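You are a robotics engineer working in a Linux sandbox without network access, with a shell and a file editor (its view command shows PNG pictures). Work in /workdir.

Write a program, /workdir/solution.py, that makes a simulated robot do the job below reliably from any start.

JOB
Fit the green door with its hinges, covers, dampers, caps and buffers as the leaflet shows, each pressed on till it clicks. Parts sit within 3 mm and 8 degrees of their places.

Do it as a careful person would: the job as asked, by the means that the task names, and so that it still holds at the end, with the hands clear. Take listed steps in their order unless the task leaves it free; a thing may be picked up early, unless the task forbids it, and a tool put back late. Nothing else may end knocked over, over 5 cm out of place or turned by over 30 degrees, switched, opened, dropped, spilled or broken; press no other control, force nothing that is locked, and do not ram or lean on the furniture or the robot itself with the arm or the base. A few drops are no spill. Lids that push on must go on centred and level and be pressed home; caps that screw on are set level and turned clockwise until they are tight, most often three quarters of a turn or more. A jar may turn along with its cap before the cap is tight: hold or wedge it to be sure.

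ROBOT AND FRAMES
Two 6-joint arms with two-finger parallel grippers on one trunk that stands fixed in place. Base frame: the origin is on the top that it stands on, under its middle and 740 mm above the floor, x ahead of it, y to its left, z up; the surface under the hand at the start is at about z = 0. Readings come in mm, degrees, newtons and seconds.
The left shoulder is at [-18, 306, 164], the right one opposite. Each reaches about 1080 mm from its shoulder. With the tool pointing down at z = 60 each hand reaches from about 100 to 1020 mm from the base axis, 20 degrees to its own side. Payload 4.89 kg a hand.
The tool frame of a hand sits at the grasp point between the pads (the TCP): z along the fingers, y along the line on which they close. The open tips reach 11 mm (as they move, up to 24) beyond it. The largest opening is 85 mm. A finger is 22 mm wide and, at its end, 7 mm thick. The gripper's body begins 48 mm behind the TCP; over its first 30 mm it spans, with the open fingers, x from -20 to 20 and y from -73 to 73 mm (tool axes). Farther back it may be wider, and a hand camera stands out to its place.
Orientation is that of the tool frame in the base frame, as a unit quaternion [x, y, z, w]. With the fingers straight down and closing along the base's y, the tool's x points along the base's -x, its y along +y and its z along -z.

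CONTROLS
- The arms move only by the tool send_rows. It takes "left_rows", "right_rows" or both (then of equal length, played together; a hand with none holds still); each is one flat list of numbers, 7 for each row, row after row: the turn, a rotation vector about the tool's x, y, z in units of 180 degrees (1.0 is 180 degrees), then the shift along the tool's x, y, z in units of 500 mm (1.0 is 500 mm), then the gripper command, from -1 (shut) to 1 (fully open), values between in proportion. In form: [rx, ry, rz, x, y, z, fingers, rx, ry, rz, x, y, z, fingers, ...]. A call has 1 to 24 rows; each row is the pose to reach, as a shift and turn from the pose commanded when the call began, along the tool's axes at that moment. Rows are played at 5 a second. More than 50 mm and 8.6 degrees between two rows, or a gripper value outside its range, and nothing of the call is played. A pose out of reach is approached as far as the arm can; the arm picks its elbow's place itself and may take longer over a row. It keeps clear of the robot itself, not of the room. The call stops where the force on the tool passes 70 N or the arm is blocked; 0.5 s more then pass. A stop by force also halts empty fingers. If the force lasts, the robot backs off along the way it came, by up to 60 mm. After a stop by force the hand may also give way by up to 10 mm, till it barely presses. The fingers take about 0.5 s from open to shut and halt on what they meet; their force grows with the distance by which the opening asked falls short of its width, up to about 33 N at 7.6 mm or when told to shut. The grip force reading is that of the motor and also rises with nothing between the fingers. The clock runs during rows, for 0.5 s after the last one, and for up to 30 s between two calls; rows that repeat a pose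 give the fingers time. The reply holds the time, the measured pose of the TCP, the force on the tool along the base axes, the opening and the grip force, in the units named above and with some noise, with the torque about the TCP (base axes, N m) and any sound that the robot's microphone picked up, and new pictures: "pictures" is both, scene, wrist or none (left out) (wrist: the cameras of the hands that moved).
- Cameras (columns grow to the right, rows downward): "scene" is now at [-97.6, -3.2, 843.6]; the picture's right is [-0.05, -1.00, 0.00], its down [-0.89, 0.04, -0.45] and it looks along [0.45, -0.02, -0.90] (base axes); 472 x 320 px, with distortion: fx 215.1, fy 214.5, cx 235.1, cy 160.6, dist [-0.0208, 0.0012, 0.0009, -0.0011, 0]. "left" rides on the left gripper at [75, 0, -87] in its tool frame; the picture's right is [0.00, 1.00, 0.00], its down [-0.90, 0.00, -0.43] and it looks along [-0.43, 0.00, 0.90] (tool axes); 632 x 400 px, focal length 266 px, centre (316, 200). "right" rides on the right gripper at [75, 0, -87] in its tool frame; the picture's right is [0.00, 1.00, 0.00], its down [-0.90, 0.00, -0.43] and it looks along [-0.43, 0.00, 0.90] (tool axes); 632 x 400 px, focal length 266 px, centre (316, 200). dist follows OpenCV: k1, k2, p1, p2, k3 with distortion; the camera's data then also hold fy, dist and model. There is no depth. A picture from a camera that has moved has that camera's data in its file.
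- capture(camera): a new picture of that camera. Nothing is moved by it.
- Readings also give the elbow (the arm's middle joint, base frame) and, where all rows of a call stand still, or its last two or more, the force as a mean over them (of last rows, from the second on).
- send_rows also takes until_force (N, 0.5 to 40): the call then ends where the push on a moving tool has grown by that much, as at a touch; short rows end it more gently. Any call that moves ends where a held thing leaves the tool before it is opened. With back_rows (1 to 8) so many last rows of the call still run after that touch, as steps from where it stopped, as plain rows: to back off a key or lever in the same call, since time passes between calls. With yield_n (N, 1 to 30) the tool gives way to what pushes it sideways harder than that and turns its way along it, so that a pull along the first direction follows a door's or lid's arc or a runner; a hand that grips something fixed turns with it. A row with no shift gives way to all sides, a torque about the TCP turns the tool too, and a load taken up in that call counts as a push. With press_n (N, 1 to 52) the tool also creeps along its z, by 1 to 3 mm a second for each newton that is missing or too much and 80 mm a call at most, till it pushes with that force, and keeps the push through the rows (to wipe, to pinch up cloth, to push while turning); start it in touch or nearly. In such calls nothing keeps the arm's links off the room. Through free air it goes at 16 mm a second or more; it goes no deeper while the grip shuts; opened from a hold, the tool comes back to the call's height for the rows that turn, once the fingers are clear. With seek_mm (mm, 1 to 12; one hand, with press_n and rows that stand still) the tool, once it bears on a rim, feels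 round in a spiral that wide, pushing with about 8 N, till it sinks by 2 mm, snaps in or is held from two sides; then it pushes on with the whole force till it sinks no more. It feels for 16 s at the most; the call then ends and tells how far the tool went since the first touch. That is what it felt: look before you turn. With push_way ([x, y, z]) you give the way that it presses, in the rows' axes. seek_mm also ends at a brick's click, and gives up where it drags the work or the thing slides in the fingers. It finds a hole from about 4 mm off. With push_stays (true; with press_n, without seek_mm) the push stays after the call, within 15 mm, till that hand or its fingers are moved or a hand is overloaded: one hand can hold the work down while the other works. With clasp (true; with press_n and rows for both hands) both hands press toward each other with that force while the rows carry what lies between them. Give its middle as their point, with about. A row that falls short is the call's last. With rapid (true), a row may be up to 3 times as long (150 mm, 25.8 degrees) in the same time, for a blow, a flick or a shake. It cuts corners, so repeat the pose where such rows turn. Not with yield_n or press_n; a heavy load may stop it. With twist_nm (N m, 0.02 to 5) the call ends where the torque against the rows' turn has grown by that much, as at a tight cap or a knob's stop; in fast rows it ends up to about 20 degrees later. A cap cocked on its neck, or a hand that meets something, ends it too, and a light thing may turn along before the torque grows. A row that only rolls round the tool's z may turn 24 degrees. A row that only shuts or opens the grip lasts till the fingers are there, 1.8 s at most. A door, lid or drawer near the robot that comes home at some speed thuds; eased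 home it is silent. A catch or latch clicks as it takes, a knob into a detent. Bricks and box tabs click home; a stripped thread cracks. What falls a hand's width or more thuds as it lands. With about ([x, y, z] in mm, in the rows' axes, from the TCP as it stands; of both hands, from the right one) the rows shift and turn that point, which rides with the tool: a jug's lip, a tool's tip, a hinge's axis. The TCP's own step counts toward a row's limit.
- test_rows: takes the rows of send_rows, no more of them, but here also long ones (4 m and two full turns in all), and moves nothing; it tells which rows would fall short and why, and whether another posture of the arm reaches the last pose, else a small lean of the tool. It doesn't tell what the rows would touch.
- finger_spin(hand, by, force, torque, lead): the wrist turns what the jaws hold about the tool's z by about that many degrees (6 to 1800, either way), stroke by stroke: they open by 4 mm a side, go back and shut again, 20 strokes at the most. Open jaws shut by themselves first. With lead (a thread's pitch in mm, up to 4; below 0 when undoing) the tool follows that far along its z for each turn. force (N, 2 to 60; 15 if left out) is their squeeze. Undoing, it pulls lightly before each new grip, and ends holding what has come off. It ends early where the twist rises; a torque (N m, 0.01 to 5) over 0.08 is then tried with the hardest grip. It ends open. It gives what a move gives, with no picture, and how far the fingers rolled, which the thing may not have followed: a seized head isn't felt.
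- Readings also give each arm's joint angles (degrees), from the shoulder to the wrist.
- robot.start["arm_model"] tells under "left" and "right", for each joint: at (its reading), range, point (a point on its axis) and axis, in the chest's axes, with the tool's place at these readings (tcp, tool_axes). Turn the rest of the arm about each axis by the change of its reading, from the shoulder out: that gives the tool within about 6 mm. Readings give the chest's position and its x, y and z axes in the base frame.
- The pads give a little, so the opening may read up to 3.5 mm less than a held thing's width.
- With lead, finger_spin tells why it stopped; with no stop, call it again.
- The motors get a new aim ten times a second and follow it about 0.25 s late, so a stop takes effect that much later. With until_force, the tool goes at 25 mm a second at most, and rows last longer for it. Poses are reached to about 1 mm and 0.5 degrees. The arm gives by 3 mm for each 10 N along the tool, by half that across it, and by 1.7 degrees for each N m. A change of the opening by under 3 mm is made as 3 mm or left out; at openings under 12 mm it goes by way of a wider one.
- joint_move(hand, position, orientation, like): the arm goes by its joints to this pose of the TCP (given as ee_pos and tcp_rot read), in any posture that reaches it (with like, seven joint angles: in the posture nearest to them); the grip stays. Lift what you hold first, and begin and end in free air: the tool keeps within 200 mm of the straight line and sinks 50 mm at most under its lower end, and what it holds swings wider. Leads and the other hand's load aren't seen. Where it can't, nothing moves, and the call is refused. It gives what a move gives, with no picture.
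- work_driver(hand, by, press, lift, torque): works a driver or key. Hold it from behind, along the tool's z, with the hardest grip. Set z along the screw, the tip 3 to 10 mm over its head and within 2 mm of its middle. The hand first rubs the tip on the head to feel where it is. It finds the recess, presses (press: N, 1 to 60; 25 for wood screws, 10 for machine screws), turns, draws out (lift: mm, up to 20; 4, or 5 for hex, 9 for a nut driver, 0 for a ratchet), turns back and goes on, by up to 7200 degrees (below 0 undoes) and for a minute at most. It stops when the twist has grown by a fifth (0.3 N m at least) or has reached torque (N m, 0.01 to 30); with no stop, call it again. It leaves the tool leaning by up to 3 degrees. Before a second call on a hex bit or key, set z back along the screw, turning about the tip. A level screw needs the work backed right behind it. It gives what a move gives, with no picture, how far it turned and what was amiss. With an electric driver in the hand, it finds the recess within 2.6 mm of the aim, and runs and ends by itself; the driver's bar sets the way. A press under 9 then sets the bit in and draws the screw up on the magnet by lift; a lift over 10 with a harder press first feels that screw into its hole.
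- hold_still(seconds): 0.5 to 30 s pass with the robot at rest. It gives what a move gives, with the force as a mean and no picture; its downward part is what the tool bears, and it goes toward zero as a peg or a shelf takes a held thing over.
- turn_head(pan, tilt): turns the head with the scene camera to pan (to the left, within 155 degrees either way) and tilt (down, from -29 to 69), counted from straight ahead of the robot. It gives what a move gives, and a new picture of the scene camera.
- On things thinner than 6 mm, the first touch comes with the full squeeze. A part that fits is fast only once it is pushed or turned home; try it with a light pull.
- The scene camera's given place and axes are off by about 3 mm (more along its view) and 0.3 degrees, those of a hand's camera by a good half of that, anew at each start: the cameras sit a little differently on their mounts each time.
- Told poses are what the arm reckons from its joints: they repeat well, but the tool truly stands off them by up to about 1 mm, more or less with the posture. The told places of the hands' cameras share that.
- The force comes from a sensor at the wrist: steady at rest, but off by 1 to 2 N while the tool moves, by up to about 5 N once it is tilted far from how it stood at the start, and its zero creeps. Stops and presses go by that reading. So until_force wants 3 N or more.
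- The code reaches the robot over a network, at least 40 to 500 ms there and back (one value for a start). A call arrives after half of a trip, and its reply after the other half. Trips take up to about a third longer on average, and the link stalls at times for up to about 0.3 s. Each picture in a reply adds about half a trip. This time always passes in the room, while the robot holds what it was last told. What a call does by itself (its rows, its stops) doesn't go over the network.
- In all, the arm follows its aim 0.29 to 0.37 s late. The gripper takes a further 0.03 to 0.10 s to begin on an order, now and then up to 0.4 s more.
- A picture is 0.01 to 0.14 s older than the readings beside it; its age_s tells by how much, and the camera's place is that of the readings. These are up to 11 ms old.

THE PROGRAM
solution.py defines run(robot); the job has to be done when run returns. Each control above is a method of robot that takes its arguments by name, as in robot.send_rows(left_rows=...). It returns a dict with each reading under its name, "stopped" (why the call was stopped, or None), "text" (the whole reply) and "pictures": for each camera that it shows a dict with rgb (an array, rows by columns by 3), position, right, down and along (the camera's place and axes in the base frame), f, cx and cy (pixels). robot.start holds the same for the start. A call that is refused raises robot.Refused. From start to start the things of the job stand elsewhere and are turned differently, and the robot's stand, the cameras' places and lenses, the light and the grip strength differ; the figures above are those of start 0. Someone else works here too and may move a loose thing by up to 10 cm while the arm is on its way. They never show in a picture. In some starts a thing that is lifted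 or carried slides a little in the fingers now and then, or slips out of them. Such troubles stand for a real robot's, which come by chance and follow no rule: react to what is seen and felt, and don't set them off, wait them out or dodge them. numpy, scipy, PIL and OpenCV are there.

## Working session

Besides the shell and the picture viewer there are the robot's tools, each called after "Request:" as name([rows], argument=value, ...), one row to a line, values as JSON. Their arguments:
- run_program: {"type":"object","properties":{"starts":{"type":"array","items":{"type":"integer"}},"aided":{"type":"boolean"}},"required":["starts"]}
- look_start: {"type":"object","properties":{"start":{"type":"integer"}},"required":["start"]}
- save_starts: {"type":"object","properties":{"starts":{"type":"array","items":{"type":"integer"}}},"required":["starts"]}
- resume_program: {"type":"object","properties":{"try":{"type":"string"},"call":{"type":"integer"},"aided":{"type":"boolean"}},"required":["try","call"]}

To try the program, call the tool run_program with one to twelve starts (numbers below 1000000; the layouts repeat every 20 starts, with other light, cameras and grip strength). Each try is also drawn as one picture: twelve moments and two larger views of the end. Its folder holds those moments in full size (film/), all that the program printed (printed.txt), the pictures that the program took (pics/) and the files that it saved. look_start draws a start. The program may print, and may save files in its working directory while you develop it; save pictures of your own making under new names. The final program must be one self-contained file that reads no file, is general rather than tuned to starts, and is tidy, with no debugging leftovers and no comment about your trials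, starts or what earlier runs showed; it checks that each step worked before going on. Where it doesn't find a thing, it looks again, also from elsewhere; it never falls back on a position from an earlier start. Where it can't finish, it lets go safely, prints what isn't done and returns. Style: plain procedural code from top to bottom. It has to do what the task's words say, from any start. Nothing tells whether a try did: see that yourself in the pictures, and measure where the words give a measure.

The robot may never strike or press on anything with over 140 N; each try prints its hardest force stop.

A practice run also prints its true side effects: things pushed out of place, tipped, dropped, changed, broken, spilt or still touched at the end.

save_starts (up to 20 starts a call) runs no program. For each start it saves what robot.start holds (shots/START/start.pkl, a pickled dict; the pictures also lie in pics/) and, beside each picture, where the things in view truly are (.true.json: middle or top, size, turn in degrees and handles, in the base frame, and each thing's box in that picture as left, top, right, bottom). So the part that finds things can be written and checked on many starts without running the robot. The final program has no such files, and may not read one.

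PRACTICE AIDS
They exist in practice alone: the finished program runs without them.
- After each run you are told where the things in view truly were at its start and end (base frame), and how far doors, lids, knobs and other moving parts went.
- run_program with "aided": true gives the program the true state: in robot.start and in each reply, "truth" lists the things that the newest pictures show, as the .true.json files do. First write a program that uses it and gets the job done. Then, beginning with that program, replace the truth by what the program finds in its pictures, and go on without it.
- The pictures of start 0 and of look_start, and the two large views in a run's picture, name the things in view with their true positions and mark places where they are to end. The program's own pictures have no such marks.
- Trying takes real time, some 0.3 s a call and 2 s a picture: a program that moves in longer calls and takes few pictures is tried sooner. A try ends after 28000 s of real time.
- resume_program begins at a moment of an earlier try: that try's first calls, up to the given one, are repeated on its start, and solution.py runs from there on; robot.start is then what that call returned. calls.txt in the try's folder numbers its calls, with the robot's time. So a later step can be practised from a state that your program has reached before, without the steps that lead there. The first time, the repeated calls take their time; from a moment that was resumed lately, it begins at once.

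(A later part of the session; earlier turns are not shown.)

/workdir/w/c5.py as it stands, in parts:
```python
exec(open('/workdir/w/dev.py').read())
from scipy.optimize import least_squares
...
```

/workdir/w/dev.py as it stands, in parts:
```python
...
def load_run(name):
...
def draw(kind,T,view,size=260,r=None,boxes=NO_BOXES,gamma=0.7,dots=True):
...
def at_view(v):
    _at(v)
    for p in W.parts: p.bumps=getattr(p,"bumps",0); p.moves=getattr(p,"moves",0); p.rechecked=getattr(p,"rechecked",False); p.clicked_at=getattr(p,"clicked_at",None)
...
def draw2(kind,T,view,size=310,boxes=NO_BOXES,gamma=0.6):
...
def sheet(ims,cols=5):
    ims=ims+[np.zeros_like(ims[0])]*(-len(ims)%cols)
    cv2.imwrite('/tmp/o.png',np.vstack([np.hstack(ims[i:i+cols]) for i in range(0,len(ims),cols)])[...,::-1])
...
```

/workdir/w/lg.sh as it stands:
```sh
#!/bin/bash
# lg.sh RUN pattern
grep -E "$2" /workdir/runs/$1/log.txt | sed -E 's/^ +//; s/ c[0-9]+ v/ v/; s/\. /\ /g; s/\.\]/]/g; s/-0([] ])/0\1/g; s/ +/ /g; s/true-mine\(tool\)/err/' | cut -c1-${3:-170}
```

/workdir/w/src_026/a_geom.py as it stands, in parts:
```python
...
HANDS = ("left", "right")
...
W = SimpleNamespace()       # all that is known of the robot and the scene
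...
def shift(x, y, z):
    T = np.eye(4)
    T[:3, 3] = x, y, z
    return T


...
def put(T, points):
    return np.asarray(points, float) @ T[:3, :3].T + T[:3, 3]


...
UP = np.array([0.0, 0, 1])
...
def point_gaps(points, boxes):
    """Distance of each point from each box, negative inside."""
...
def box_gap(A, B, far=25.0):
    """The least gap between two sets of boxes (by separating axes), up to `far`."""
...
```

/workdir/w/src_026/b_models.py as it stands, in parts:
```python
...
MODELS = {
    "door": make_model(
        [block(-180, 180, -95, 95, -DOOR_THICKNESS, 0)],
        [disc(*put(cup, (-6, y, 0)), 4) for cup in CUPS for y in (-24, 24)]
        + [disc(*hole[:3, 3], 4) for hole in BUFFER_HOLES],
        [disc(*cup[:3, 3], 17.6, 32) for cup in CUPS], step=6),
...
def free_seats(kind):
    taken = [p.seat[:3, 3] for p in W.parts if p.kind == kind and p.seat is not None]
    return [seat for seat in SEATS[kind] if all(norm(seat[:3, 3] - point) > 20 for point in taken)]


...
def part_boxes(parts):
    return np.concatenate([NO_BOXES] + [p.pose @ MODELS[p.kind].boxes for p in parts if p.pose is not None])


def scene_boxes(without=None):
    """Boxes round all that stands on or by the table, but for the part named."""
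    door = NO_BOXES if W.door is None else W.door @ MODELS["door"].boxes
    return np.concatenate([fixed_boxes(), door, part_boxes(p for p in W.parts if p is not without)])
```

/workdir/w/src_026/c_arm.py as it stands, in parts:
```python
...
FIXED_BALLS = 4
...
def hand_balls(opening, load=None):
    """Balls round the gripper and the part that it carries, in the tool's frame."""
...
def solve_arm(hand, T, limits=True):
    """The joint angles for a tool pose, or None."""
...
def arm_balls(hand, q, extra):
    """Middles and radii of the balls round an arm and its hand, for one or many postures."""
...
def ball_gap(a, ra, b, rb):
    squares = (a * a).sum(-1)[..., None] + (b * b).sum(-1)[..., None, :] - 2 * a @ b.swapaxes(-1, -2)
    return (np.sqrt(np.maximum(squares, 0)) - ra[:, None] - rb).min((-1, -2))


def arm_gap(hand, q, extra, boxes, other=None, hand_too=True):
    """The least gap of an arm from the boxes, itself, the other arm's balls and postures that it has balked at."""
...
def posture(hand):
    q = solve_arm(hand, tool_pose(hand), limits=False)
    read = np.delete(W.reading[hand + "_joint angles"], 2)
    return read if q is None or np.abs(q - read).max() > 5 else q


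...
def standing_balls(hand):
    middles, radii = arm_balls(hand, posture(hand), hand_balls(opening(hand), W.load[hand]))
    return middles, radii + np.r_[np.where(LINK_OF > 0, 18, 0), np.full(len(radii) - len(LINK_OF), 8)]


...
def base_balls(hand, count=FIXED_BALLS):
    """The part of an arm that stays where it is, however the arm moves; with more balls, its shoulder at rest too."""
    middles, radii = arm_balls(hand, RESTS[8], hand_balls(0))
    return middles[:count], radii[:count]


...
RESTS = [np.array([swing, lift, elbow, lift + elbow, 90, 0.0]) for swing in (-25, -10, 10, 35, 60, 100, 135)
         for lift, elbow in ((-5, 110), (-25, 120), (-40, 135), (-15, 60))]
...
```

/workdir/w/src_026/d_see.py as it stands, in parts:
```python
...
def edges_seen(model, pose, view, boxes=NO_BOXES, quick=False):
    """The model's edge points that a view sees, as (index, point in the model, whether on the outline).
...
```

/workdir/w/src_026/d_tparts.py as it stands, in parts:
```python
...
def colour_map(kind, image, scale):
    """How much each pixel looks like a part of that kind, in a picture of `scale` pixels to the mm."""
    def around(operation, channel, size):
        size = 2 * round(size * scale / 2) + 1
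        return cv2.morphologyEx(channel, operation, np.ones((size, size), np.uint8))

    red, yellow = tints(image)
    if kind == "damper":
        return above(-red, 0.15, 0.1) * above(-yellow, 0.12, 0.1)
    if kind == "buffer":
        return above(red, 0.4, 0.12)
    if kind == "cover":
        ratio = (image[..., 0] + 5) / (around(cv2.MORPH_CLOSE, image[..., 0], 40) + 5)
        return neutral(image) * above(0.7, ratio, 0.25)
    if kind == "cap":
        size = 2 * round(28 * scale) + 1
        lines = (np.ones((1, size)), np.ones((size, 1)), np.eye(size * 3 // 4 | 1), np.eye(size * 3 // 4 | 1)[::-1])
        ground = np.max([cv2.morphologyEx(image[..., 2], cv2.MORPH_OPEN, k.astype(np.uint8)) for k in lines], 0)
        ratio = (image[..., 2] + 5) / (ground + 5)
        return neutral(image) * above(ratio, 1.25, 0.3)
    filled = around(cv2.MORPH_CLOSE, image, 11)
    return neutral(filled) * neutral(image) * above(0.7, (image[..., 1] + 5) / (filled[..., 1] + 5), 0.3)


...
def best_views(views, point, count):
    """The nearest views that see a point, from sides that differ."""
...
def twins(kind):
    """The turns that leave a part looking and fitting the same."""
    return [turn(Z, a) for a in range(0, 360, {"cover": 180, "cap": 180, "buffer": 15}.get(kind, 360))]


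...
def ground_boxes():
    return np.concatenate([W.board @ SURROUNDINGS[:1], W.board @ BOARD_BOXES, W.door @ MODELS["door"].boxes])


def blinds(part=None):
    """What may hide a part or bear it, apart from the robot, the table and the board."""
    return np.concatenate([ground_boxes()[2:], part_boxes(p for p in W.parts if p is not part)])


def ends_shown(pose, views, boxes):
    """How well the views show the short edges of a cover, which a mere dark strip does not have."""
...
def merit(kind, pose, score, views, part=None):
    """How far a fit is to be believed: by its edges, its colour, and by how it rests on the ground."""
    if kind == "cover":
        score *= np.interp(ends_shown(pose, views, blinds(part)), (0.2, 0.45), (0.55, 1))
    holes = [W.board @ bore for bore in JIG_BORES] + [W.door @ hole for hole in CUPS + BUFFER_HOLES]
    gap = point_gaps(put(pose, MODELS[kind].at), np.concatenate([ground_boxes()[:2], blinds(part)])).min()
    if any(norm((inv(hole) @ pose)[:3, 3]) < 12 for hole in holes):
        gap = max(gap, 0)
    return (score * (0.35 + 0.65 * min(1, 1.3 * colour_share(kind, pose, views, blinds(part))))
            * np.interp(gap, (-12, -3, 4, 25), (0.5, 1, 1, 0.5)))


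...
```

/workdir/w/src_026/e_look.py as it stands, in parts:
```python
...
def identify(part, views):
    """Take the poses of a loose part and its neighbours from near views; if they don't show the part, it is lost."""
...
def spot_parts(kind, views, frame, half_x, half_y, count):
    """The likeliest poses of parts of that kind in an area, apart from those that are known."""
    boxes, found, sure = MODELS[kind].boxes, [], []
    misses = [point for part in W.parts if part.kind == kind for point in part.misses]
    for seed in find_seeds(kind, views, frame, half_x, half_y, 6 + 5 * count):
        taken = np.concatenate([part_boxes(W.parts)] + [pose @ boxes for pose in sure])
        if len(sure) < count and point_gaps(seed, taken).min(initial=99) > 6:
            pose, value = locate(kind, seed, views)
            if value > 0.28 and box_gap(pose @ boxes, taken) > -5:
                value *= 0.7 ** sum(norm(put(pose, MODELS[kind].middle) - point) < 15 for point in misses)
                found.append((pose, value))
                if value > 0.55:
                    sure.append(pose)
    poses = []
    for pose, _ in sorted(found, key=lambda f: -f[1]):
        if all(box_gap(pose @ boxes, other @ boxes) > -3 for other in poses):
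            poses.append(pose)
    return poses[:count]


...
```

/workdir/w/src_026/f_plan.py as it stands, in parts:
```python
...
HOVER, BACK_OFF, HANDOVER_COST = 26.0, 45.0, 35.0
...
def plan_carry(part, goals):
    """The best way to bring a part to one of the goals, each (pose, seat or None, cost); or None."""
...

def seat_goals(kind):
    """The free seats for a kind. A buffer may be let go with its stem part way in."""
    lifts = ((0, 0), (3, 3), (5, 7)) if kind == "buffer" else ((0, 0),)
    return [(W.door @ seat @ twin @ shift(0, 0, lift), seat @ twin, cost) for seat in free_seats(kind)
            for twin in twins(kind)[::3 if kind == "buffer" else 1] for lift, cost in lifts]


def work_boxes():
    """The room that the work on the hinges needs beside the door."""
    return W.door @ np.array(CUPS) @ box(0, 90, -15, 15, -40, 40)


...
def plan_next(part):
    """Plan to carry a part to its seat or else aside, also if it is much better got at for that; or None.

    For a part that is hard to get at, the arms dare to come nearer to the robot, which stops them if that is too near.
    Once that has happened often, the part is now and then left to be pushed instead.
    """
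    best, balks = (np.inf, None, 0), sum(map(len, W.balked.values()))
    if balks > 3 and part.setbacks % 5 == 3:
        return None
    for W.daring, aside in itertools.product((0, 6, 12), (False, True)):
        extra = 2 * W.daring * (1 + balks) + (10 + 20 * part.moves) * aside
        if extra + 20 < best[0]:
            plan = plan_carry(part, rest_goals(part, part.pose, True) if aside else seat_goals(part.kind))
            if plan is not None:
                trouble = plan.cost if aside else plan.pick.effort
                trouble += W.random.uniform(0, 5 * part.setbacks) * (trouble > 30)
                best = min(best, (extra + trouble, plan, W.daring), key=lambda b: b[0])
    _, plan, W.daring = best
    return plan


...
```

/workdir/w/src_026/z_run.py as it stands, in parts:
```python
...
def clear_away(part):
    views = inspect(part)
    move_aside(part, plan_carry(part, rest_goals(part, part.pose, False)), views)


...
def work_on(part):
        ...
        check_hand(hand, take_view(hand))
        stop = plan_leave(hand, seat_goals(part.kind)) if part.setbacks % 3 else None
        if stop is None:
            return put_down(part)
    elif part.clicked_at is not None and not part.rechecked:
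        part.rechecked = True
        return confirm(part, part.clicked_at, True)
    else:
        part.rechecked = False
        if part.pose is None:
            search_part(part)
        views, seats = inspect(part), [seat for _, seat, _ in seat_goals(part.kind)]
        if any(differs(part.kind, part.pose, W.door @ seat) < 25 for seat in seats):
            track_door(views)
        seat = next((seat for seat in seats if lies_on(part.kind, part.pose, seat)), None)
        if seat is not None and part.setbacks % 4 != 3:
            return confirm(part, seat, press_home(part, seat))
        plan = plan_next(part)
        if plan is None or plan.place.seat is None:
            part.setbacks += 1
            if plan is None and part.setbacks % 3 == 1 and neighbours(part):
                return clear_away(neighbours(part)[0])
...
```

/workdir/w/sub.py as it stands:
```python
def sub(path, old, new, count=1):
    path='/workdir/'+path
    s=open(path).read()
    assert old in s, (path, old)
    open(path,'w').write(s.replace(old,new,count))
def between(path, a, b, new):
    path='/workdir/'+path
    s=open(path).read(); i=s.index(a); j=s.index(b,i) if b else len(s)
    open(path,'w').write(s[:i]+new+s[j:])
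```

View /tmp/o.png

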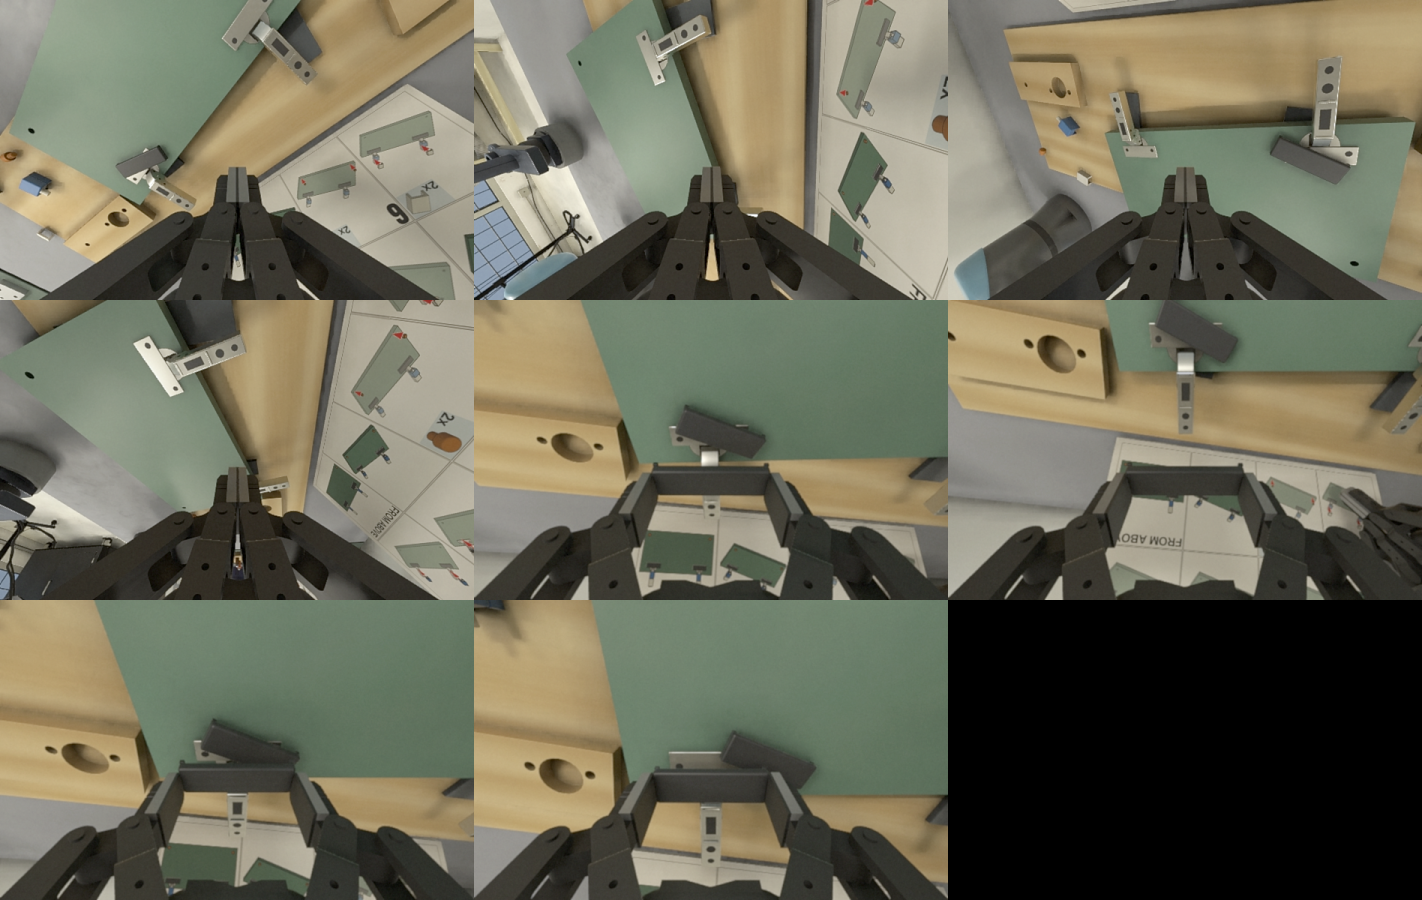

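```bash
cd /workdir && python3 - <<'E'
exec(open('w/sub.py').read())
sub('src/d_tparts.py','''    if kind == "cover":
        votes[point_gaps(points * (1, 1, 0) + 12 * UP, W.board @ MODELS["board"].boxes[1:3]).min(1) < 12] = 0
''','''    if kind == "cover":
        on_strip = point_gaps(points * (1, 1, 0) + 12 * UP, W.board @ MODELS["board"].boxes[1:3]).min(1) < 12
        over_door = (np.abs(put(inv(W.door), points)[:, :2]) < (172, 87)).all(1)
        votes[on_strip & ~over_door] *= 0.3
''')
sub('src/e_look.py','''        taken = np.concatenate([part_boxes(W.parts)] + [pose @ boxes for pose in sure])
        if len(sure) < count and point_gaps(seed, taken).min(initial=99) > 6:
            pose, value = locate(kind, seed, views)
            if value > 0.28 and box_gap(pose @ boxes, taken) > -5:
''','''        alike = np.concatenate([part_boxes(p for p in W.parts if p.kind == kind)] + [pose @ boxes for pose in sure])
        if len(sure) < count and point_gaps(seed, alike).min(initial=99) > 2:
            pose, value = locate(kind, seed, views)
            if value > 0.28 and box_gap(pose @ boxes, np.concatenate([alike, part_boxes(W.parts)])) > -5:
''')
E
cat > /tmp/t.py <<'E'
exec(open('/workdir/w/dev.py').read())
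views,log=load_run('026_start109')
def show(kind,pose): return None if pose is None else (put(pose,MODELS[kind].middle).round(), Rotation.from_matrix(pose[:3,:3]).as_euler('ZYX',degrees=True).round())
_loc=locate
def locate(kind,seed,vs,part=None):
    r=_loc(kind,seed,vs,part); print('    seed',seed.round(),show(kind,r[0]),round(r[1],2)); return r
for a,b,near in ((41,44,1),(47,50,1),(86,97,0),(98,111,0),(112,131,0)):
    at_view(views[b]); vs=views[a:b+1]
    p=[p for p in W.parts if p.kind=='cover' and p.pose is None and p.in_hand is None][0]
    t=time.time()
    r=spot_parts('cover',vs,shift(*p.near[:2],0),180,180,1) if near else spot_parts('cover',vs,W.board@shift(0,-40,0),540,290,1)
    print(a,b,p.near.round(),[show('cover',x) for x in r],round(time.time()-t,1))
E
python3 /tmp/t.py; grep -n "^MODELS\|^def door_model\|SURROUNDINGS =" -A7 src/b_models.py | head -60
```

```text
    seed [378. -90.  33.] (array([374., -90.,  39.]), array([164.,   4.,   1.])) 0.71
41 44 [405.  57. 112.] [(array([374., -90.,  39.]), array([164.,   4.,   1.]))] 0.8
    seed [ 521. -132.   15.] (array([ 520., -108.,   10.]), array([-168.,   85., -167.])) 0.19
    seed [521. -96.  15.] (array([522., -90.,  15.]), array([150.,  80., -24.])) 0.24
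    seed [536. 228.  51.] (array([535., 204.,  37.]), array([175., -13., -16.])) 0.1
    seed [521. -60.  15.] (array([523., -40.,  13.]), array([153.,  78., -21.])) 0.24
    seed [533. 159.  60.] (array([548., 178.,  62.]), array([167., -17.,   2.])) 0.09
    seed [521. -24.  15.] (array([522., -16.,  12.]), array([-121.,   79.,   64.])) 0.23
    seed [380. -96.  24.] (array([378., -93.,  30.]), array([169.,  47.,  -1.])) 0.28
    seed [359. 171.   6.] (array([382., 171.,   6.]), array([90.,  7.,  1.])) 0.66
47 50 [521.  48.   9.] [(array([382., 171.,   6.]), array([90.,  7.,  1.]))] 5.4
    seed [ 612. -404.   60.] None 0.0
    seed [520. 253.  15.] (array([520., 229.,  15.]), array([152.,  87., -29.])) 0.21
    seed [202. 175.   6.] (array([224., 170.,   8.]), array([ -73.,   81., -163.])) 0.33
    seed [ 520. -173.   15.] (array([ 517., -145.,   14.]), array([14., 82., 13.])) 0.36
    seed [520.  37.  15.] (array([520.,  16.,  16.]), array([-177.,   83.,    4.])) 0.28
    seed [520. 196.  15.] (array([517., 200.,  13.]), array([-7., 76., -7.])) 0.29
    seed [373. -59.  51.] (array([369., -51.,  40.]), array([166.,   7.,   2.])) 0.66
    seed [520. 154.  15.] (array([521., 148.,  14.]), array([-169.,   85.,   11.])) 0.23
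    seed [517. 118.  15.] (array([521., 103.,  14.]), array([-167.,   85.,   14.])) 0.23
    seed [517.  82.  15.] (array([519.,  72.,   9.]), array([ 1., 48.,  1.])) 0.25
86 97 [518. 179.  14.] [(array([ 517., -145.,   14.]), array([14., 82., 13.]))] 7.6
    seed [ 384. -112.   51.] (array([378., -97.,  45.]), array([10.,  7.,  8.])) 0.45
    seed [516. 179.  60.] None 0.0
    seed [519.  20.  15.] (array([518.,   5.,  11.]), array([-0., 57.,  0.])) 0.17
    seed [522. 251.  24.] (array([519., 229.,  24.]), array([-164.,   79., -163.])) 0.31
    seed [ 519. -154.   15.] (array([ 517., -138.,   11.]), array([-0., 57.,  0.])) 0.23
    seed [519. -16.  15.] (array([518.,   6.,  11.]), array([-0., 57.,  0.])) 0.19
    seed [ 519. -118.   15.] (array([ 515., -141.,   19.]), array([117.,  76., 111.])) 0.15
    seed [519. -52.  15.] (array([518., -35.,  11.]), array([ 0., 57.,  0.])) 0.18
    seed [519.  56.  15.] (array([545.,  54.,  17.]), array([ 98.,  -6., -10.])) 0.22
    seed [504. 104.  42.] (array([502.,  87.,  42.]), array([-34.,  72., -31.])) 0.3
    seed [495. 137.  60.] None 0.0
98 111 [518. -29.  11.] [(array([519., 229.,  24.]), array([-164.,   79., -163.]))] 6.8
    seed [ 400. -487.   60.] None 0.0
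    seed [ 386. -112.   33.] (array([380., -97.,  38.]), array([ 3., 20., -6.])) 0.44
    seed [524. 254.  24.] (array([518., 227.,  14.]), array([-68.,  86., -67.])) 0.33
    seed [ 521. -157.   15.] (array([ 517., -125.,   22.]), array([178.,  88., 178.])) 0.21
    seed [527. 209.  60.] (array([531., 207.,  52.]), array([ 79.,  20., -30.])) 0.19
    seed [521. 131.  15.] (array([519., 113.,  13.]), array([-96.,  88., -94.])) 0.19
    seed [ 521. -121.   15.] (array([518., -99.,  17.]), array([-151.,   87., -150.])) 0.3
    seed [371. -61.  51.] (array([370., -52.,  39.]), array([166.,   1.,   1.])) 0.53
    seed [545. 158.  60.] (array([554., 181.,  50.]), array([166.,  39.,  -2.])) 0.09
    seed [521.  83.  15.] (array([520.,  80.,  11.]), array([-156.,   87., -156.])) 0.21
    seed [521. -76.  15.] (array([517., -52.,  16.]), array([ 7., 87.,  7.])) 0.32
112 131 [502.  62.  41.] [(array([370., -52.,  39.]), array([166.,   1.,   1.]))] 9.3
85:MODELS = {
86-    "door": make_model(
87-        [block(-180, 180, -95, 95, -DOOR_THICKNESS, 0)],
88-        [disc(*put(cup, (-6, y, 0)), 4) for cup in CUPS for y in (-24, 24)]
89-        + [disc(*hole[:3, 3], 4) for hole in BUFFER_HOLES],
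90-        [disc(*cup[:3, 3], 17.6, 32) for cup in CUPS], step=6),
91-    "board": make_model(
92-        [block(-400, 400, -150, 150, 0, BOARD_TOP)]
--
118:SURROUNDINGS = np.array([
119-    box(-700, 1500, -450, 400, -100, 0),        # table
120-    LEAFLET, box(-212, 212, 260, 400, 0, 170),  # leaflet and its stand
121-    box(-700, 1500, 365, 600, 0, 1200),         # wall behind
122-    box(-800, -590, -1200, 400, 0, 1200),       # wall to the left
123-    box(-700, 1500, 105, 400, 620, 1200), box(-700, 1500, 240, 400, 480, 620),      # shelf and its brackets
124-    box(545, 1500, -340, 400, 0, 60), box(680, 1500, -340, 400, 0, 170),            # the next bench
125-    box(620, 1500, 85, 400, 0, 130), box(620, 1500, 150, 400, 0, 275),              # and its leaflet
```

```bash
cd /workdir && sed -n 91,97p src/b_models.py; cat > /tmp/t.py <<'E'
exec(open('/workdir/w/dev.py').read())
views,log=load_run('026_start109')
at_view(views[50]); vs=views[47:51]
pose,val=locate('cover',np.array([359.,171,6]),vs)
bv=best_views(vs,np.array([359.,171,6]),4)
print(val,len(bv),W.board[:3,3],ends_shown(pose,bv,blinds()),[len(edges_seen(MODELS['cover'],pose,v,blinds())[0]) for v in bv])
sheet([draw2('cover',pose,v,boxes=blinds()) for v in bv]+[draw('cover',pose,v,size=310,r=90,dots=False) for v in bv],4)
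E
python3 /tmp/t.py; grep -n "^def fit" -A62 src/d_see.py
```

```text
    "board": make_model(
        [block(-400, 400, -150, 150, 0, BOARD_TOP)]
        + [block(s * 100, s * 140, -125, 55, BOARD_TOP, STRIP_TOP) for s in (-1, 1)]
        + [block(s * 215, s * 385, 25, 95, BOARD_TOP, JIG_TOP) for s in (-1, 1)],
        [disc(*put(bore, (-6, y, 0)), 4) for bore in JIG_BORES for y in (-24, 24)]
        + [disc(x, 55, JIG_TOP, 4) for x in (-353, 353)],
        [disc(*bore[:3, 3], 17.8, 24) for bore in JIG_BORES], step=8),
0.6542887792745401 2 [364.8   37.89  -0.  ] 0.5648473005370717 [40, 60]
210:def fit(model, pose, views, reaches=COARSE, boxes=NO_BOXES, hold=None, axes=None, calibrate=False):
211-    """Move a shape till its edges lie on those of the pictures.
212-
213-    `hold` is (pose, stiffness): springs that draw the shape's six freedoms to that pose, along its own axes or
214-    those of the pose `axes`.
215-    With `calibrate` the hand cameras are shifted on their mounts too. Gives the pose and a score of 0 to 1.
216-    """
217-    size, centre = 18 if calibrate else 6, shift(*model.middle)
218-    for count, reach in enumerate(reaches):
219-        if count % 3 == 0:
220-            seen = [(view, edges_seen(model, pose, view, boxes)) for view in views]
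221-            seen = [(view, edges) for view, edges in seen if len(edges[0]) > 8]
222-        if not seen:
223-            return pose, 0.0
224-        slopes, offsets, clears, ranks = [], [], [], []
225-        for view, edges in seen:
226-            offset, clear, slope, local = edge_offsets(model, pose, view, edges, reach)
227-            own = slope @ camera_pose(view)[:3, :3].T @ pose[:3, :3]
228-            rows = np.zeros((len(offset), size))
229-            rows[:, :6] = np.c_[own, np.cross(edges[1] - model.middle, own) / 20]
230-            if calibrate:
231-                first = 6 + 6 * HANDS.index(view.camera)
232-                rows[:, first:first + 6] = -np.c_[slope, np.cross(local, slope) / 20]
233-            slopes.append(rows)
234-            offsets.append(offset)
235-            clears.append(clear)
236-            ranks.append(np.where(edges[2], 1, np.array([0.5, 0.5, 2, 1])[model.style[edges[0]].astype(int)]))
237-        slope, offset, clear, rank = (np.concatenate(a) for a in (slopes, offsets, clears, ranks))
238-        springs, slack = np.diag(np.r_[np.zeros(6), np.tile(np.repeat((0.3, 150), 3), 2)][:size]), np.zeros(size)
239-        if hold is not None:
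240-            away = inv(pose @ centre) @ hold[0] @ centre
241-            ways = np.kron(np.eye(2), np.eye(3) if axes is None else pose[:3, :3].T @ axes[:3, :3])
242-            springs[:6, :6] = (ways * hold[1]) @ ways.T
243-            slack[:6] = np.r_[away[:3, 3], 20 * np.radians(rotation_vector(away))]
244-        for first, hand in zip(range(6, size, 6), HANDS):
245-            slack[first:first + 6] = -np.r_[W.mount[hand][:3, 3], 20 * np.radians(rotation_vector(W.mount[hand]))]
246-        step = np.zeros(size)
247-        for _ in range(4):
248-            weight = clear * rank / (1 + ((offset - slope @ step) / (0.25 * reach)) ** 2)
249-            step = np.linalg.solve((slope.T * weight) @ slope + springs + 0.3 * np.eye(size),
250-                                   slope.T @ (weight * offset) + springs @ slack)
251-        pose = pose @ centre @ nudge(step[:6]) @ inv(centre)
252-        for first, hand in zip(range(6, size, 6), HANDS):
253-            W.mount[hand] = W.mount[hand] @ nudge(step[first:first + 6])
254-    match = clear * np.exp(-0.5 * ((offset - slope @ step) / 0.7) ** 2)
255-    return pose, float((rank * match).sum() / (rank.sum() + 10))
```

View /tmp/o.png

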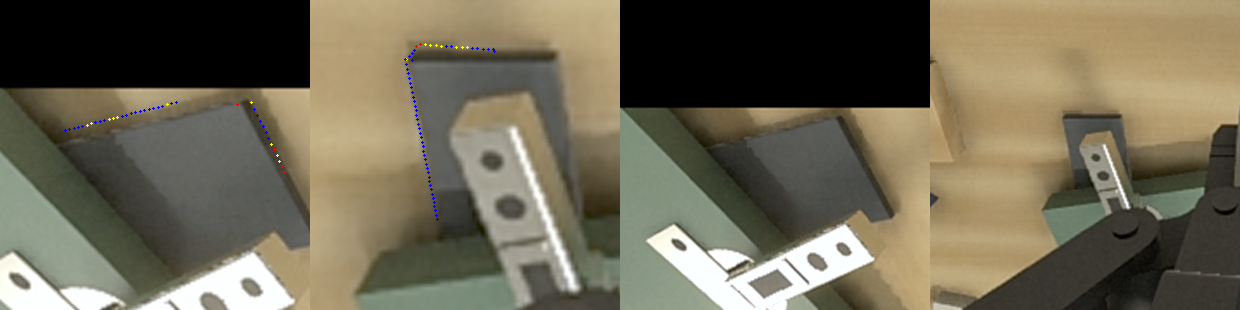

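```bash
cd /workdir && python3 - <<'E'
exec(open('w/sub.py').read())
sub('src/d_tparts.py','''    gap = point_gaps(put(pose, MODELS[kind].at), np.concatenate([ground_boxes()[:2], blinds(part)])).min()
    if any(norm((inv(hole) @ pose)[:3, 3]) < 12 for hole in holes):
        gap = max(gap, 0)
''','''    gap = point_gaps(put(pose, MODELS[kind].at), np.concatenate([ground_boxes()[:2], blinds(part)])).min()
    if any(norm((inv(hole) @ pose)[:3, 3]) < 12 for hole in holes):
        gap = max(gap, 0)
    elif kind == "cover":
        score *= np.interp(point_gaps(pose[:3, 3], ground_boxes()).min(), (-1.5, 0.5), (0.3, 1))
''')
between('src/f_plan.py','def seat_goals(kind):','def work_boxes','''def lying_on(kind, seat):
    """The loose parts that take up the room of a seat for that kind."""
    room = W.door @ seat @ MODELS[kind].boxes
    return [p for p in W.parts if p.seat is None and box_gap(part_boxes([p]), room) < 2]


def seat_goals(part):
    """The free seats for a part, but for one that its fellow lies on. A buffer may be let go part way in."""
    kind = part.kind
    seats = [seat for seat in free_seats(kind) if not any(p.kind == kind and p is not part for p in lying_on(kind, seat))]
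    lifts = ((0, 0), (3, 3), (5, 7)) if kind == "buffer" else ((0, 0),)
    return [(W.door @ seat @ twin @ shift(0, 0, lift), seat @ twin, cost) for seat in seats
            for twin in twins(kind)[::3 if kind == "buffer" else 1] for lift, cost in lifts]


''')
sub('src/f_plan.py','''    seats = [seat for seat in free_seats(kind) if not any(p.kind == kind and p is not part for p in lying_on(kind, seat))]
''','''    seats = [seat for seat in free_seats(kind) if all(p.kind != kind or p is part for p in lying_on(kind, seat))]
''')
import re
for f in ('src/f_plan.py','src/g_act.py','src/z_run.py'):
    s=open(f).read(); open(f,'w').write(s.replace('seat_goals(part.kind)','seat_goals(part)'))
sub('src/z_run.py','''        part.rechecked = False
''','''        part.rechecked = False
        strays = [p for seat in free_seats(part.kind) for p in lying_on(part.kind, seat) if p.kind != part.kind]
        if strays and part.setbacks % 3 < 2:
            part.setbacks += 1
            return clear_away(strays[0])
''')
E
grep -n "seat_goals" src/*.py; grep -n "def free_seats" -A8 src/*.py; w/lg.sh 026_start114 "." 170 | awk '/== hinge/{f=1} /== cover/{f=0} f' | grep -v "hold_door None" | head -60
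```

```text
src/f_plan.py:305:def seat_goals(part):
src/f_plan.py:365:            plan = plan_carry(part, rest_goals(part, part.pose, True) if aside else seat_goals(part))
src/g_act.py:207:        anew = plan_leave(hand, [goal for goal in seat_goals(part) if np.allclose(goal[1], seat)])
src/z_run.py:126:        stop = plan_leave(hand, seat_goals(part)) if part.setbacks % 3 else None
src/z_run.py:140:        views, seats = inspect(part), [seat for _, seat, _ in seat_goals(part)]
src/b_models.py:163:def free_seats(kind):
src/b_models.py-164-    taken = [p.seat[:3, 3] for p in W.parts if p.kind == kind and p.seat is not None]
src/b_models.py-165-    return [seat for seat in SEATS[kind] if all(norm(seat[:3, 3] - point) > 20 for point in taken)]
src/b_models.py-166-
src/b_models.py-167-
src/b_models.py-168-def bore_round(pose):
src/b_models.py-169-    """The middle of the jig's bore that a small part at this pose has sunk into, or None."""
src/b_models.py-170-    bores = (W.board @ np.array(JIG_BORES))[:, :3, 3]
src/b_models.py-171-    return next((bore for bore in bores if norm(pose[:3, 3] - bore + 6 * UP) < 12 and pose[Z, 3] < bore[Z]), None)
== hinge c42 t65 setbacks 0
[93 v21] identify hinge l [417.7 349.8 25.2][0.2 -0.3 -0.3] moved 1.0 m0.79
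[93 v21] plan_carry hinge to seat c2 l w16/36 t0 at [31 0 32] room 0 e0 -> l w16/28 t0 at [31 0 32] room 0 e2 [278 230] cpu 4
[109 v22] come_down l short -0.1
[110 v22] close_on o16.0 f[0 0 0]
[121 v23] check_hand 0.70 o16.0 d[1.2 0 0.7][0 0.2 0] err [0.5 0.1 0.3]
[121 v23] track_door 0.85 d[-0.3 0.8 0][-0.1 0 0]
[124 v25] check_hand 0.72 o16.0 d[-0.1 0.2 -0.1][0 0.2 0] err [ 0.7 0.1 -0.3]
[124 v25] track_door 0.90 d[0 0 0][0 0 0]
[133 v25] come_down l short 4.0
[145 v26] come_down l short 2.2
[151 v26] press 0.2->-1.3 f[-6 1 20] clicks 1
[154 v27] confirm hinge DONE clicked True
== hinge c84 t154 setbacks 0
[158 v29] identify hinge r [496.9 -244.7 26.2][-15.9 23.8 0.2] moved 0.9 m0.74
[158 v29] plan_carry hinge to seat c4 r w16/36 t9 at [27 0 30] room 0 e1 -> r w16/28 t15 at [27 0 30] room 0 e2 [289 0] cpu 0
[173 v30] come_down r short 0.9
[175 v30] close_on o16.0 f[0 1 0]
<c100> stopped in row 6 (right hand): the held thing left the tool; the commanded pose is now the measured one | 
Setback: the hinge has slipped from the fingers.
== hinge c100 t180 setbacks 1
[192 v34] search_part [485.3 -224 25.6][8.4 23.8 0.2]
[202 v36] identify hinge r [485.2 -223.7 26.1][8.3 24.1 0] moved 0.7 m0.75
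[202 v36] plan_carry hinge to seat c5 r w16/36 t24 at [31 0 31] room 0 e4 -> r w16/28 t0 at [31 0 31] room 0 e0 [289 0] cpu 0
[216 v37] come_down r short -0.1
[217 v37] close_on o16.0 f[ 0 0 0]
[227 v38] check_hand 0.20 o16.0 d[1 -0.1 -3][0 2.2 0] err [-6.5 0 6.4]
[227 v38] track_door 0.84 d[0.5 -0.8 0][0 0 0]
[227 v38] plan_leave r w16/28 t2 at [29 0 35] room 0 e0
[231 v40] check_hand 0.29 o16.0 d[0.1 0.1 0.2][0 0.2 0] err [-6 0.5 6.7]
[231 v40] track_door 0.83 d[0 0.1 0][0 0 0]
[233 v40] come_down r short 21.1
Setback: the hinge did not go into its seat.
== hinge c131 t234 setbacks 2
[234 v41] check_hand 0.30 o16.0 d[-0.1 -0.2 0][0 0.2 0] err [-5.5 0.8 6 ]
[234 v41] plan_leave r w16/28 t3 at [29 0 35] room 0 e0
[236 v42] check_hand 0.30 o16.0 d[0 -0.1 0][0 0.1 0] err [-5.6 0 6.1]
[236 v42] track_door 0.82 d[0 -0.2 0][-0.1 0 0]
[240 v44] check_hand 0.30 o16.0 d[-0.1 0 0][0 0 0] err [-5.6 0.3 5.6]
[240 v44] track_door 0.83 d[0.1 0.1 0][0.1 0 0]
[242 v44] come_down r short 20.8
Setback: the hinge did not go into its seat.
== hinge c140 t243 setbacks 3
[243 v45] check_hand 0.32 o16.0 d[-0.1 -0.2 0.1][0 0.4 0] err [-5.7 0.3 6.1]
[243 v45] plan_leave r w16/28 t3 at [29 1 35] room 0 e0
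[249 v46] check_hand 0.32 o16.0 d[0.2 -0.2 0.2][0 0.1 0] err [-5.3 1 5.6]
[257 v46] come_down r short 11.7
== hinge c151 t260 setbacks 3
[269 v48] identify hinge l [378.5 80.4 50][108.5 16.4 0.2] moved 33.7 m0.79
[269 v48] plan_carry hinge to seat c4 r w16/36 t16 at [31 0 29] room 0 e4 -> r w16/28 t0 at [31 0 29] room 0 e0 [290 1] cpu 0
[282 v50] identify hinge r [379.4 81 49.7][108.4 16.4 0.1] moved 1.3 m0.82
[295 v51] come_down r short 0.2
[297 v51] close_on o16.0 f[-1 1 0]
[303 v52] check_hand 0.73 o16.0 d[-0.4 -0.5 -0.2][0 0.1 0] err [-0.2 0.8 -0.4]
[303 v52] track_door 0.83 d[-0.1 0 0][0 0 0]
[306 v54] check_hand 0.74 o16.0 d[0 -0.2 0.1][0 0 0] err [ 0.1 0.4 -0.9]
[306 v54] track_door 0.83 d[0.1 -0.3 0][-0.1 0 0]
[315 v54] come_down r short 2.8
[327 v55] come_down r short 2.4
[333 v55] press 0.4->-1.0 f[-3 -4 20] clicks 1
```

```bash
cd /workdir && sed -n 215,338p src/c_arm.py
```

```text
        distance, degrees = apart(tool_pose(hand), goal)
        if distance < tolerance and degrees < 0.4:
            return
        slide(hand, goal, rest=1)


def set_fingers(hand, width, rows=2):
    W.grip[hand] = min(max(width, 0.0), FULL_OPEN)
    play(hand, [tool_pose(hand)] * rows)


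def between(a, b, step=3.0):
    count = max(1, math.ceil(np.abs((b - a) * (1.5, 1.5, 1.3, 1, 1, 0.5)).max() / step))
    return a + np.outer(np.arange(1, count + 1) / count, b - a)


def find_path(hand, start, goal, extra, boxes, other):
    """Postures with free straight ways between them: direct, over the top, or by two random trees."""
    ends = arm_gap(hand, np.array([start, goal]), extra, boxes, other)
    end_tips = link_frames(hand, np.array([start, goal]))[-1][:, :3, 3]

    def free(a, b):
        q = between(a, b)
        from_ends = norm(link_frames(hand, q)[-1][:, None, :3, 3] - end_tips, axis=2)
        wanted = np.minimum(14, (ends - 2 + 0.12 * from_ends).min(1))
        return (arm_gap(hand, q, extra, boxes, other) > wanted).all()

    def shortened(path):
        short = [path[0]]
        while len(path) > 1:
            k = next((k for k in range(len(path) - 1, 1, -1) if free(path[0], path[k])), 1)
            short.append(path[k])
            path = path[k:]
        return short

    for rise in (0, 30, 70, 130, 200):
        high = [solve_arm(hand, shift(0, 0, rise) @ link_frames(hand, q)[-1]) for q in (start, goal)]
        path = [start, *(q for q in high if rise and q is not None), goal]
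        if all(free(a, b) for a, b in zip(path, path[1:])):
            return shortened(path)
    low = np.maximum(np.minimum(start, goal) - (50, 45, 45, 60, 45, 40), JOINT_LOW)
    high = np.minimum(np.maximum(start, goal) + (50, 20, 40, 60, 45, 40), JOINT_HIGH)
    trees = [[[start]], [[goal]]]
    for k in range(1500):
        aim = W.random.uniform(low, high)
        for tree in trees[k % 2], trees[1 - k % 2]:
            branch = min(tree, key=lambda b: norm(b[-1] - aim))
            if tree is trees[k % 2]:
                aim = branch[-1] + (aim - branch[-1]) * min(1, W.random.uniform(8, 45) / norm(aim - branch[-1]))
            if not free(branch[-1], aim):
                break
            tree.append(branch + [aim])
        else:
            return shortened(trees[0][-1] + trees[1][-1][-2::-1])
    return None


def travel(hand, goal, width=None):
    """Bring an arm to a posture through free air; the other arm makes way unless it holds the door."""
    width = W.grip[hand] if width is None else width
    extra = hand_balls(opening(hand), W.load[hand])
    if W.load[hand] is None:
        extra = np.concatenate([extra, hand_balls(width)[4:]])
    boxes = scene_boxes()
    if arm_gap(hand, goal, extra[:1], boxes, hand_too=False) < 0:
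        raise Setback(f"there is no room for the {hand} arm")
    make_way(OTHER[hand], arm_balls(hand, goal, extra), 65)
    if ball_gap(*arm_balls(hand, goal, extra), *standing_balls(OTHER[hand])) < -W.daring and W.holder is None:
        W.balked[hand].append(goal)
        raise Setback(f"the {OTHER[hand]} arm can't get out of the way")
    path = find_path(hand, posture(hand), goal, extra, boxes, standing_balls(OTHER[hand]))
    if path is None and W.holder is None:
        alone = find_path(hand, posture(hand), goal, extra, boxes, base_balls(OTHER[hand]))
        if alone is not None:
            way = np.concatenate([between(a, b, 12) for a, b in zip(alone, alone[1:])])
            middles, radii = arm_balls(hand, way, extra)
            make_way(OTHER[hand], (middles.reshape(-1, 3), np.tile(radii, len(way))))
            path = find_path(hand, posture(hand), goal, extra, boxes, standing_balls(OTHER[hand]))
    if path is None:
        raise Setback(f"the {hand} arm finds no free way")
    W.grip[hand] = width
    follow(hand, path)


def follow(hand, path):
    poses = []
    for a, b in zip(path, path[1:]):
        for step in (8, 6, 4.5, 3.5, 2.5, 1.5, 0.8):
            piece = link_frames(hand, np.vstack([a, between(a, b, step)]))[-1]
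            moves = inv(piece[:-1]) @ piece[1:]
            if norm(moves[:, :3, 3], axis=1).max() < 45 and norm(rotation_vector(moves), axis=1).max() < 8:
                break
        poses += list(piece[1:])
    start, stopped = tool_pose(hand), play(hand, poses)
    if stopped:
        reached = np.argmin([sum(apart(pose, tool_pose(hand))) for pose in poses])
        way_back = [start, *poses[:reached]][:-6:-1]
        play(hand, line(tool_pose(hand), way_back[0]) + way_back[1:])
        raise Setback(f"the {hand} arm did not get where it was sent: {stopped}")


RESTS = [np.array([swing, lift, elbow, lift + elbow, 90, 0.0]) for swing in (-25, -10, 10, 35, 60, 100, 135)
         for lift, elbow in ((-5, 110), (-25, 120), (-40, 135), (-15, 60))]


def make_way(hand, balls, room=30):
    """Put an idle arm to rest where it is clear of these balls."""
    start, extra = posture(hand), hand_balls(opening(hand), W.load[hand])

    def clearance(q):
        middles, radii = arm_balls(hand, q, extra)
        return ball_gap(middles[..., FIXED_BALLS:, :], radii[FIXED_BALLS:], *balls)

    if hand == W.holder or clearance(start) > room - 8:
        return
    boxes, other = scene_boxes(), standing_balls(OTHER[hand])
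    rests = np.array([np.r_[rest[:5], start[5]] for rest in RESTS]).clip(JOINT_LOW, JOINT_HIGH)
    gaps = clearance(rests)
    costs = np.abs(rests - start).max(1) + 20 * np.maximum(room - gaps, 0) + 0.4 * np.maximum(150 - gaps, 0)
    usable = (arm_gap(hand, rests, extra, boxes, other) > 14) & (gaps > clearance(start) + 3)
    for rest in rests[usable][np.argsort(costs[usable])][:5]:
        path = find_path(hand, start, rest, extra, boxes, other)
        if path is not None:
            return follow(hand, path)
```

```bash
cd /workdir && cat > /tmp/t.py <<'E'
exec(open('/workdir/w/dev.py').read())
views,log=load_run('026_start137')
at_view(views[23])
p=min([p for p in W.parts if p.kind=='hinge'],key=lambda p:-p.pose[1,3])
W.balked={h:[] for h in HANDS}
for h in HANDS: print(h,posture(h).round())
identify(p,views[20:22])
for W.daring in (0,6,12):
    plan=plan_carry(p,seat_goals(p))
    if plan is None: print(None); continue
    T=p.pose@plan.pick.grasp@shift(0,0,-BACK_OFF); q=solve_arm('right',T)
    balls=arm_balls('right',q,np.concatenate([hand_balls(85),hand_balls(36)[4:]]))
    rests=np.array(RESTS)
    m,r=arm_balls('left',rests,hand_balls(85))
    g=ball_gap(m[...,FIXED_BALLS:,:],r[FIXED_BALLS:],*balls)
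    print(W.daring,plan.pick.hand,q.round(),'base',ball_gap(*balls,*base_balls('left')).round())
    print(np.c_[rests[:,:3],g,ball_gap(m,r,*balls),arm_gap('left',rests,hand_balls(85),scene_boxes(),standing_balls('right'))].round().T)
    break
E
python3 /tmp/t.py; sed -n 150,168p src/c_arm.py; w/lg.sh 026_start137 "Setback|==|plan_carry|identify" 150 | head -32
```

```text
def standing_balls(hand):
    middles, radii = arm_balls(hand, posture(hand), hand_balls(opening(hand), W.load[hand]))
    return middles, radii + np.r_[np.where(LINK_OF > 0, 18, 0), np.full(len(radii) - len(LINK_OF), 8)]


@functools.cache
def base_balls(hand, count=FIXED_BALLS):
    """The part of an arm that stays where it is, however the arm moves; with more balls, its shoulder at rest too."""
    middles, radii = arm_balls(hand, RESTS[8], hand_balls(0))
    return middles[:count], radii[:count]


# ---------------------------------------------------------------- moving

def note(reading):
    W.reading = {**W.reading, "heard": None, **reading}
    W.clicks += str(reading.get("heard")).count("snap") + str(reading.get("heard")).count("click")
    return W.reading

== hinge c42 t71 setbacks 0
[107 v21] identify hinge r [239.2 -187.4 24.2][-25.5 16.3 0] moved 1.6 m0.75
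[107 v21] plan_carry hinge to seat c13 r w16/36 t16 at [31 0 32] room 0 e3 -> r w16/28 t2 at [31 0 32] room 0 e10 [179 1] cpu 5
== hinge c96 t191 setbacks 0
[197 v29] identify hinge l [208.5 289.2 18.5][-116.8 15.6 26.2] moved 1.7 m0.70
[197 v29] plan_carry hinge to seat c63 r w16/36 t30 at [46 0 33] room 1 e48 -> r w16/28 t2 at [46 0 33] room 0 e10 [409 -25] cpu 3
[197 v29] plan_carry hinge ASIDE c85 l w16/23 t52 at [71 0 37] room 9 e30 -> l w16/28 t30 at [71 0 37] room 0 e31 [112 315] cpu 2
[197 v29] plan_carry hinge to seat c63 r w16/36 t30 at [46 0 33] room 1 e48 -> r w16/28 t2 at [46 0 33] room 0 e10 [409 -25] cpu 3
[197 v29] plan_carry hinge ASIDE c84 l w16/23 t52 at [71 0 37] room 9 e27 -> l w16/28 t30 at [71 0 37] room 0 e32 [113 316] cpu 2
[197 v29] plan_carry hinge to seat c63 r w16/36 t30 at [46 0 33] room 1 e48 -> r w16/28 t2 at [46 0 33] room 0 e10 [409 -25] cpu 3
[220 v31] identify hinge r [209.5 289.3 18.2][-116.8 15.3 25.9] moved 1.3 m0.73
Setback: the left arm can't get out of the way.
== hinge c105 t220 setbacks 1
[231 v33] identify hinge l [208.5 289 18.8][-117 15.6 26.1] moved 1.4 m0.70
[231 v33] plan_carry hinge to seat c77 r w16/36 t25 at [51 0 33] room 1 e51 -> r w16/28 t13 at [51 0 33] room 0 e17 [409 -25] cpu 3
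[231 v33] plan_carry hinge ASIDE c86 l w16/23 t52 at [71 0 37] room 8 e31 -> l w16/28 t30 at [71 0 37] room 0 e31 [106 311] cpu 2
[231 v33] plan_carry hinge to seat c78 r w16/36 t30 at [46 0 33] room 0 e53 -> r w16/28 t2 at [46 0 33] room 0 e13 [409 -25] cpu 3
[250 v35] identify hinge r [209.3 289.3 18.7][-116.8 15.4 25.9] moved 1.2 m0.71
Setback: the left arm can't get out of the way.
== hinge c115 t250 setbacks 2
[262 v37] identify hinge l [208.4 289.2 18.5][-117 15.5 26] moved 1.3 m0.70
[262 v37] plan_carry hinge to seat c89 r w16/36 t30 at [46 0 33] room 0 e59 -> r w16/28 t2 at [46 0 33] room 0 e18 [409 -25] cpu 3
[262 v37] plan_carry hinge ASIDE c73 l w16/23 t52 at [54 0 32] room 9 e36 -> l w16/28 t30 at [54 0 32] room 0 e32 [106 311] cpu 1
[262 v37] plan_carry hinge to seat c89 r w16/36 t40 at [36 0 33] room 0 e61 -> r w16/28 t17 at [36 0 33] room 0 e20 [409 -25] cpu 3
[262 v37] plan_carry hinge ASIDE c79 l w16/23 t52 at [58 0 32] room 14 e32 -> l w16/28 t30 at [58 0 32] room 0 e33 [109 313] cpu 2
[281 v39] identify hinge r [209.4 289.1 18.8][-116.7 15.3 26.1] moved 1.5 m0.68
Setback: the left arm can't get out of the way.
== hinge c125 t281 setbacks 3
[292 v41] identify hinge l [208.5 289.1 18.9][-116.9 15.5 26.1] moved 1.3 m0.70
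[292 v41] plan_carry hinge to seat c99 r w16/36 t40 at [35 0 31] room 0 e66 -> r w16/28 t17 at [35 0 31] room 0 e26 [409 -25] cpu 3
[292 v41] plan_carry hinge ASIDE c78 l w16/28 t52 at [55 0 33] room 3 e31 -> l w16/28 t30 at [55 0 33] room 0 e37 [119 319] cpu 2
[292 v41] plan_carry hinge to seat c100 r w16/36 t40 at [39 0 33] room 0 e66 -> r w16/28 t17 at [39 0 33] room 0 e26 [409 -25] cpu 3Traceback (most recent call last):
  File "/tmp/t.py", line 4, in <module>
    p=min([p for p in W.parts if p.kind=='hinge'],key=lambda p:-p.pose[1,3])
  File "/tmp/t.py", line 4, in <lambda>
    p=min([p for p in W.parts if p.kind=='hinge'],key=lambda p:-p.pose[1,3])
                                                                ~~~~~~^^^^^
TypeError: 'NoneType' object is not subscriptable
```

```bash
cd /workdir && sed -i 's/at_view(views\[23\])/at_view(views[31])/; s/identify(p,views\[20:22\])/identify(p,views[28:30])/' /tmp/t.py && python3 /tmp/t.py
```

```text
left [ 35. -15.  60.  45.  90. -74.]
right [ 69.  26. 111. 161.  98. 107.]
0 right [  81.   35.   93.  134.  120. -160.] base 29.0
[[ -25.  -25.  -25.  -25.  -10.  -10.  -10.  -10.   10.   10.   10.   10.   35.   35.   35.   35.   60.   60.   60.   60.  100.  100.  100.  100.  135.  135.  135.
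   135.]
 [  -5.  -25.  -40.  -15.   -5.  -25.  -40.  -15.   -5.  -25.  -40.  -15.   -5.  -25.  -40.  -15.   -5.  -25.  -40.  -15.   -5.  -25.  -40.  -15.   -5.  -25.  -40.
   -15.]
 [ 110.  120.  135.   60.  110.  120.  135.   60.  110.  120.  135.   60.  110.  120.  135.   60.  110.  120.  135.   60.  110.  120.  135.   60.  110.  120.  135.
    60.]
 [ -81.  -81.  -85.  -81.  -78.  -78.  -78.  -78.  -61.  -58.  -58.  -58.  -19.   -7.  -47.   -7.  -52.  -50.  -49.   46.   66.   25.   12.   79.   90.   90.   90.
    90.]
 [ -81.  -81.  -85.  -81.  -78.  -78.  -78.  -78.  -61.  -58.  -58.  -58.  -19.   -7.  -47.   -7.  -52.  -50.  -49.   29.   29.   25.   12.   29.   29.   29.   29.
    29.]
 [ -45.  -45.  -45.  -45.  -49.  -49.  -49.  -49.  -19.  -19.  -19.  -19.   -5.   -0.  -81.   38.  -75.  -55. -132.    9.    9. -109. -157.  -41.  -60. -161. -160.
  -111.]]
```

```bash
cd /workdir && cat >> /tmp/t.py <<'E'
print(arm_gap('left',rests,hand_balls(85),scene_boxes(),base_balls('right')).round())
print(arm_gap('left',rests,hand_balls(85),scene_boxes(),None).round())
print(arm_gap('left',rests,hand_balls(0),scene_boxes(),None).round())
E
python3 /tmp/t.py | tail -3
```

```text
[ -42.   13.   50.   32.   39.   65.   79.   62.   72.   76.   60.   79.   79.    3.  -50.   43.   72.  -51. -132.    9.    9. -109. -157.  -41.  -60. -161. -160. -111.]
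[ -42.   13.   50.   32.   39.   65.   79.   62.   72.   76.   60.   79.   79.    3.  -50.   43.   72.  -51. -132.    9.    9. -109. -157.  -41.  -60. -161. -160. -111.]
[ -42.   13.   50.   32.   39.   65.   79.   62.   72.   76.   60.   79.   79.    3.  -50.   43.   72.  -51. -132.    9.   12. -109. -157.  -41.  -60. -161. -160. -111.]
```

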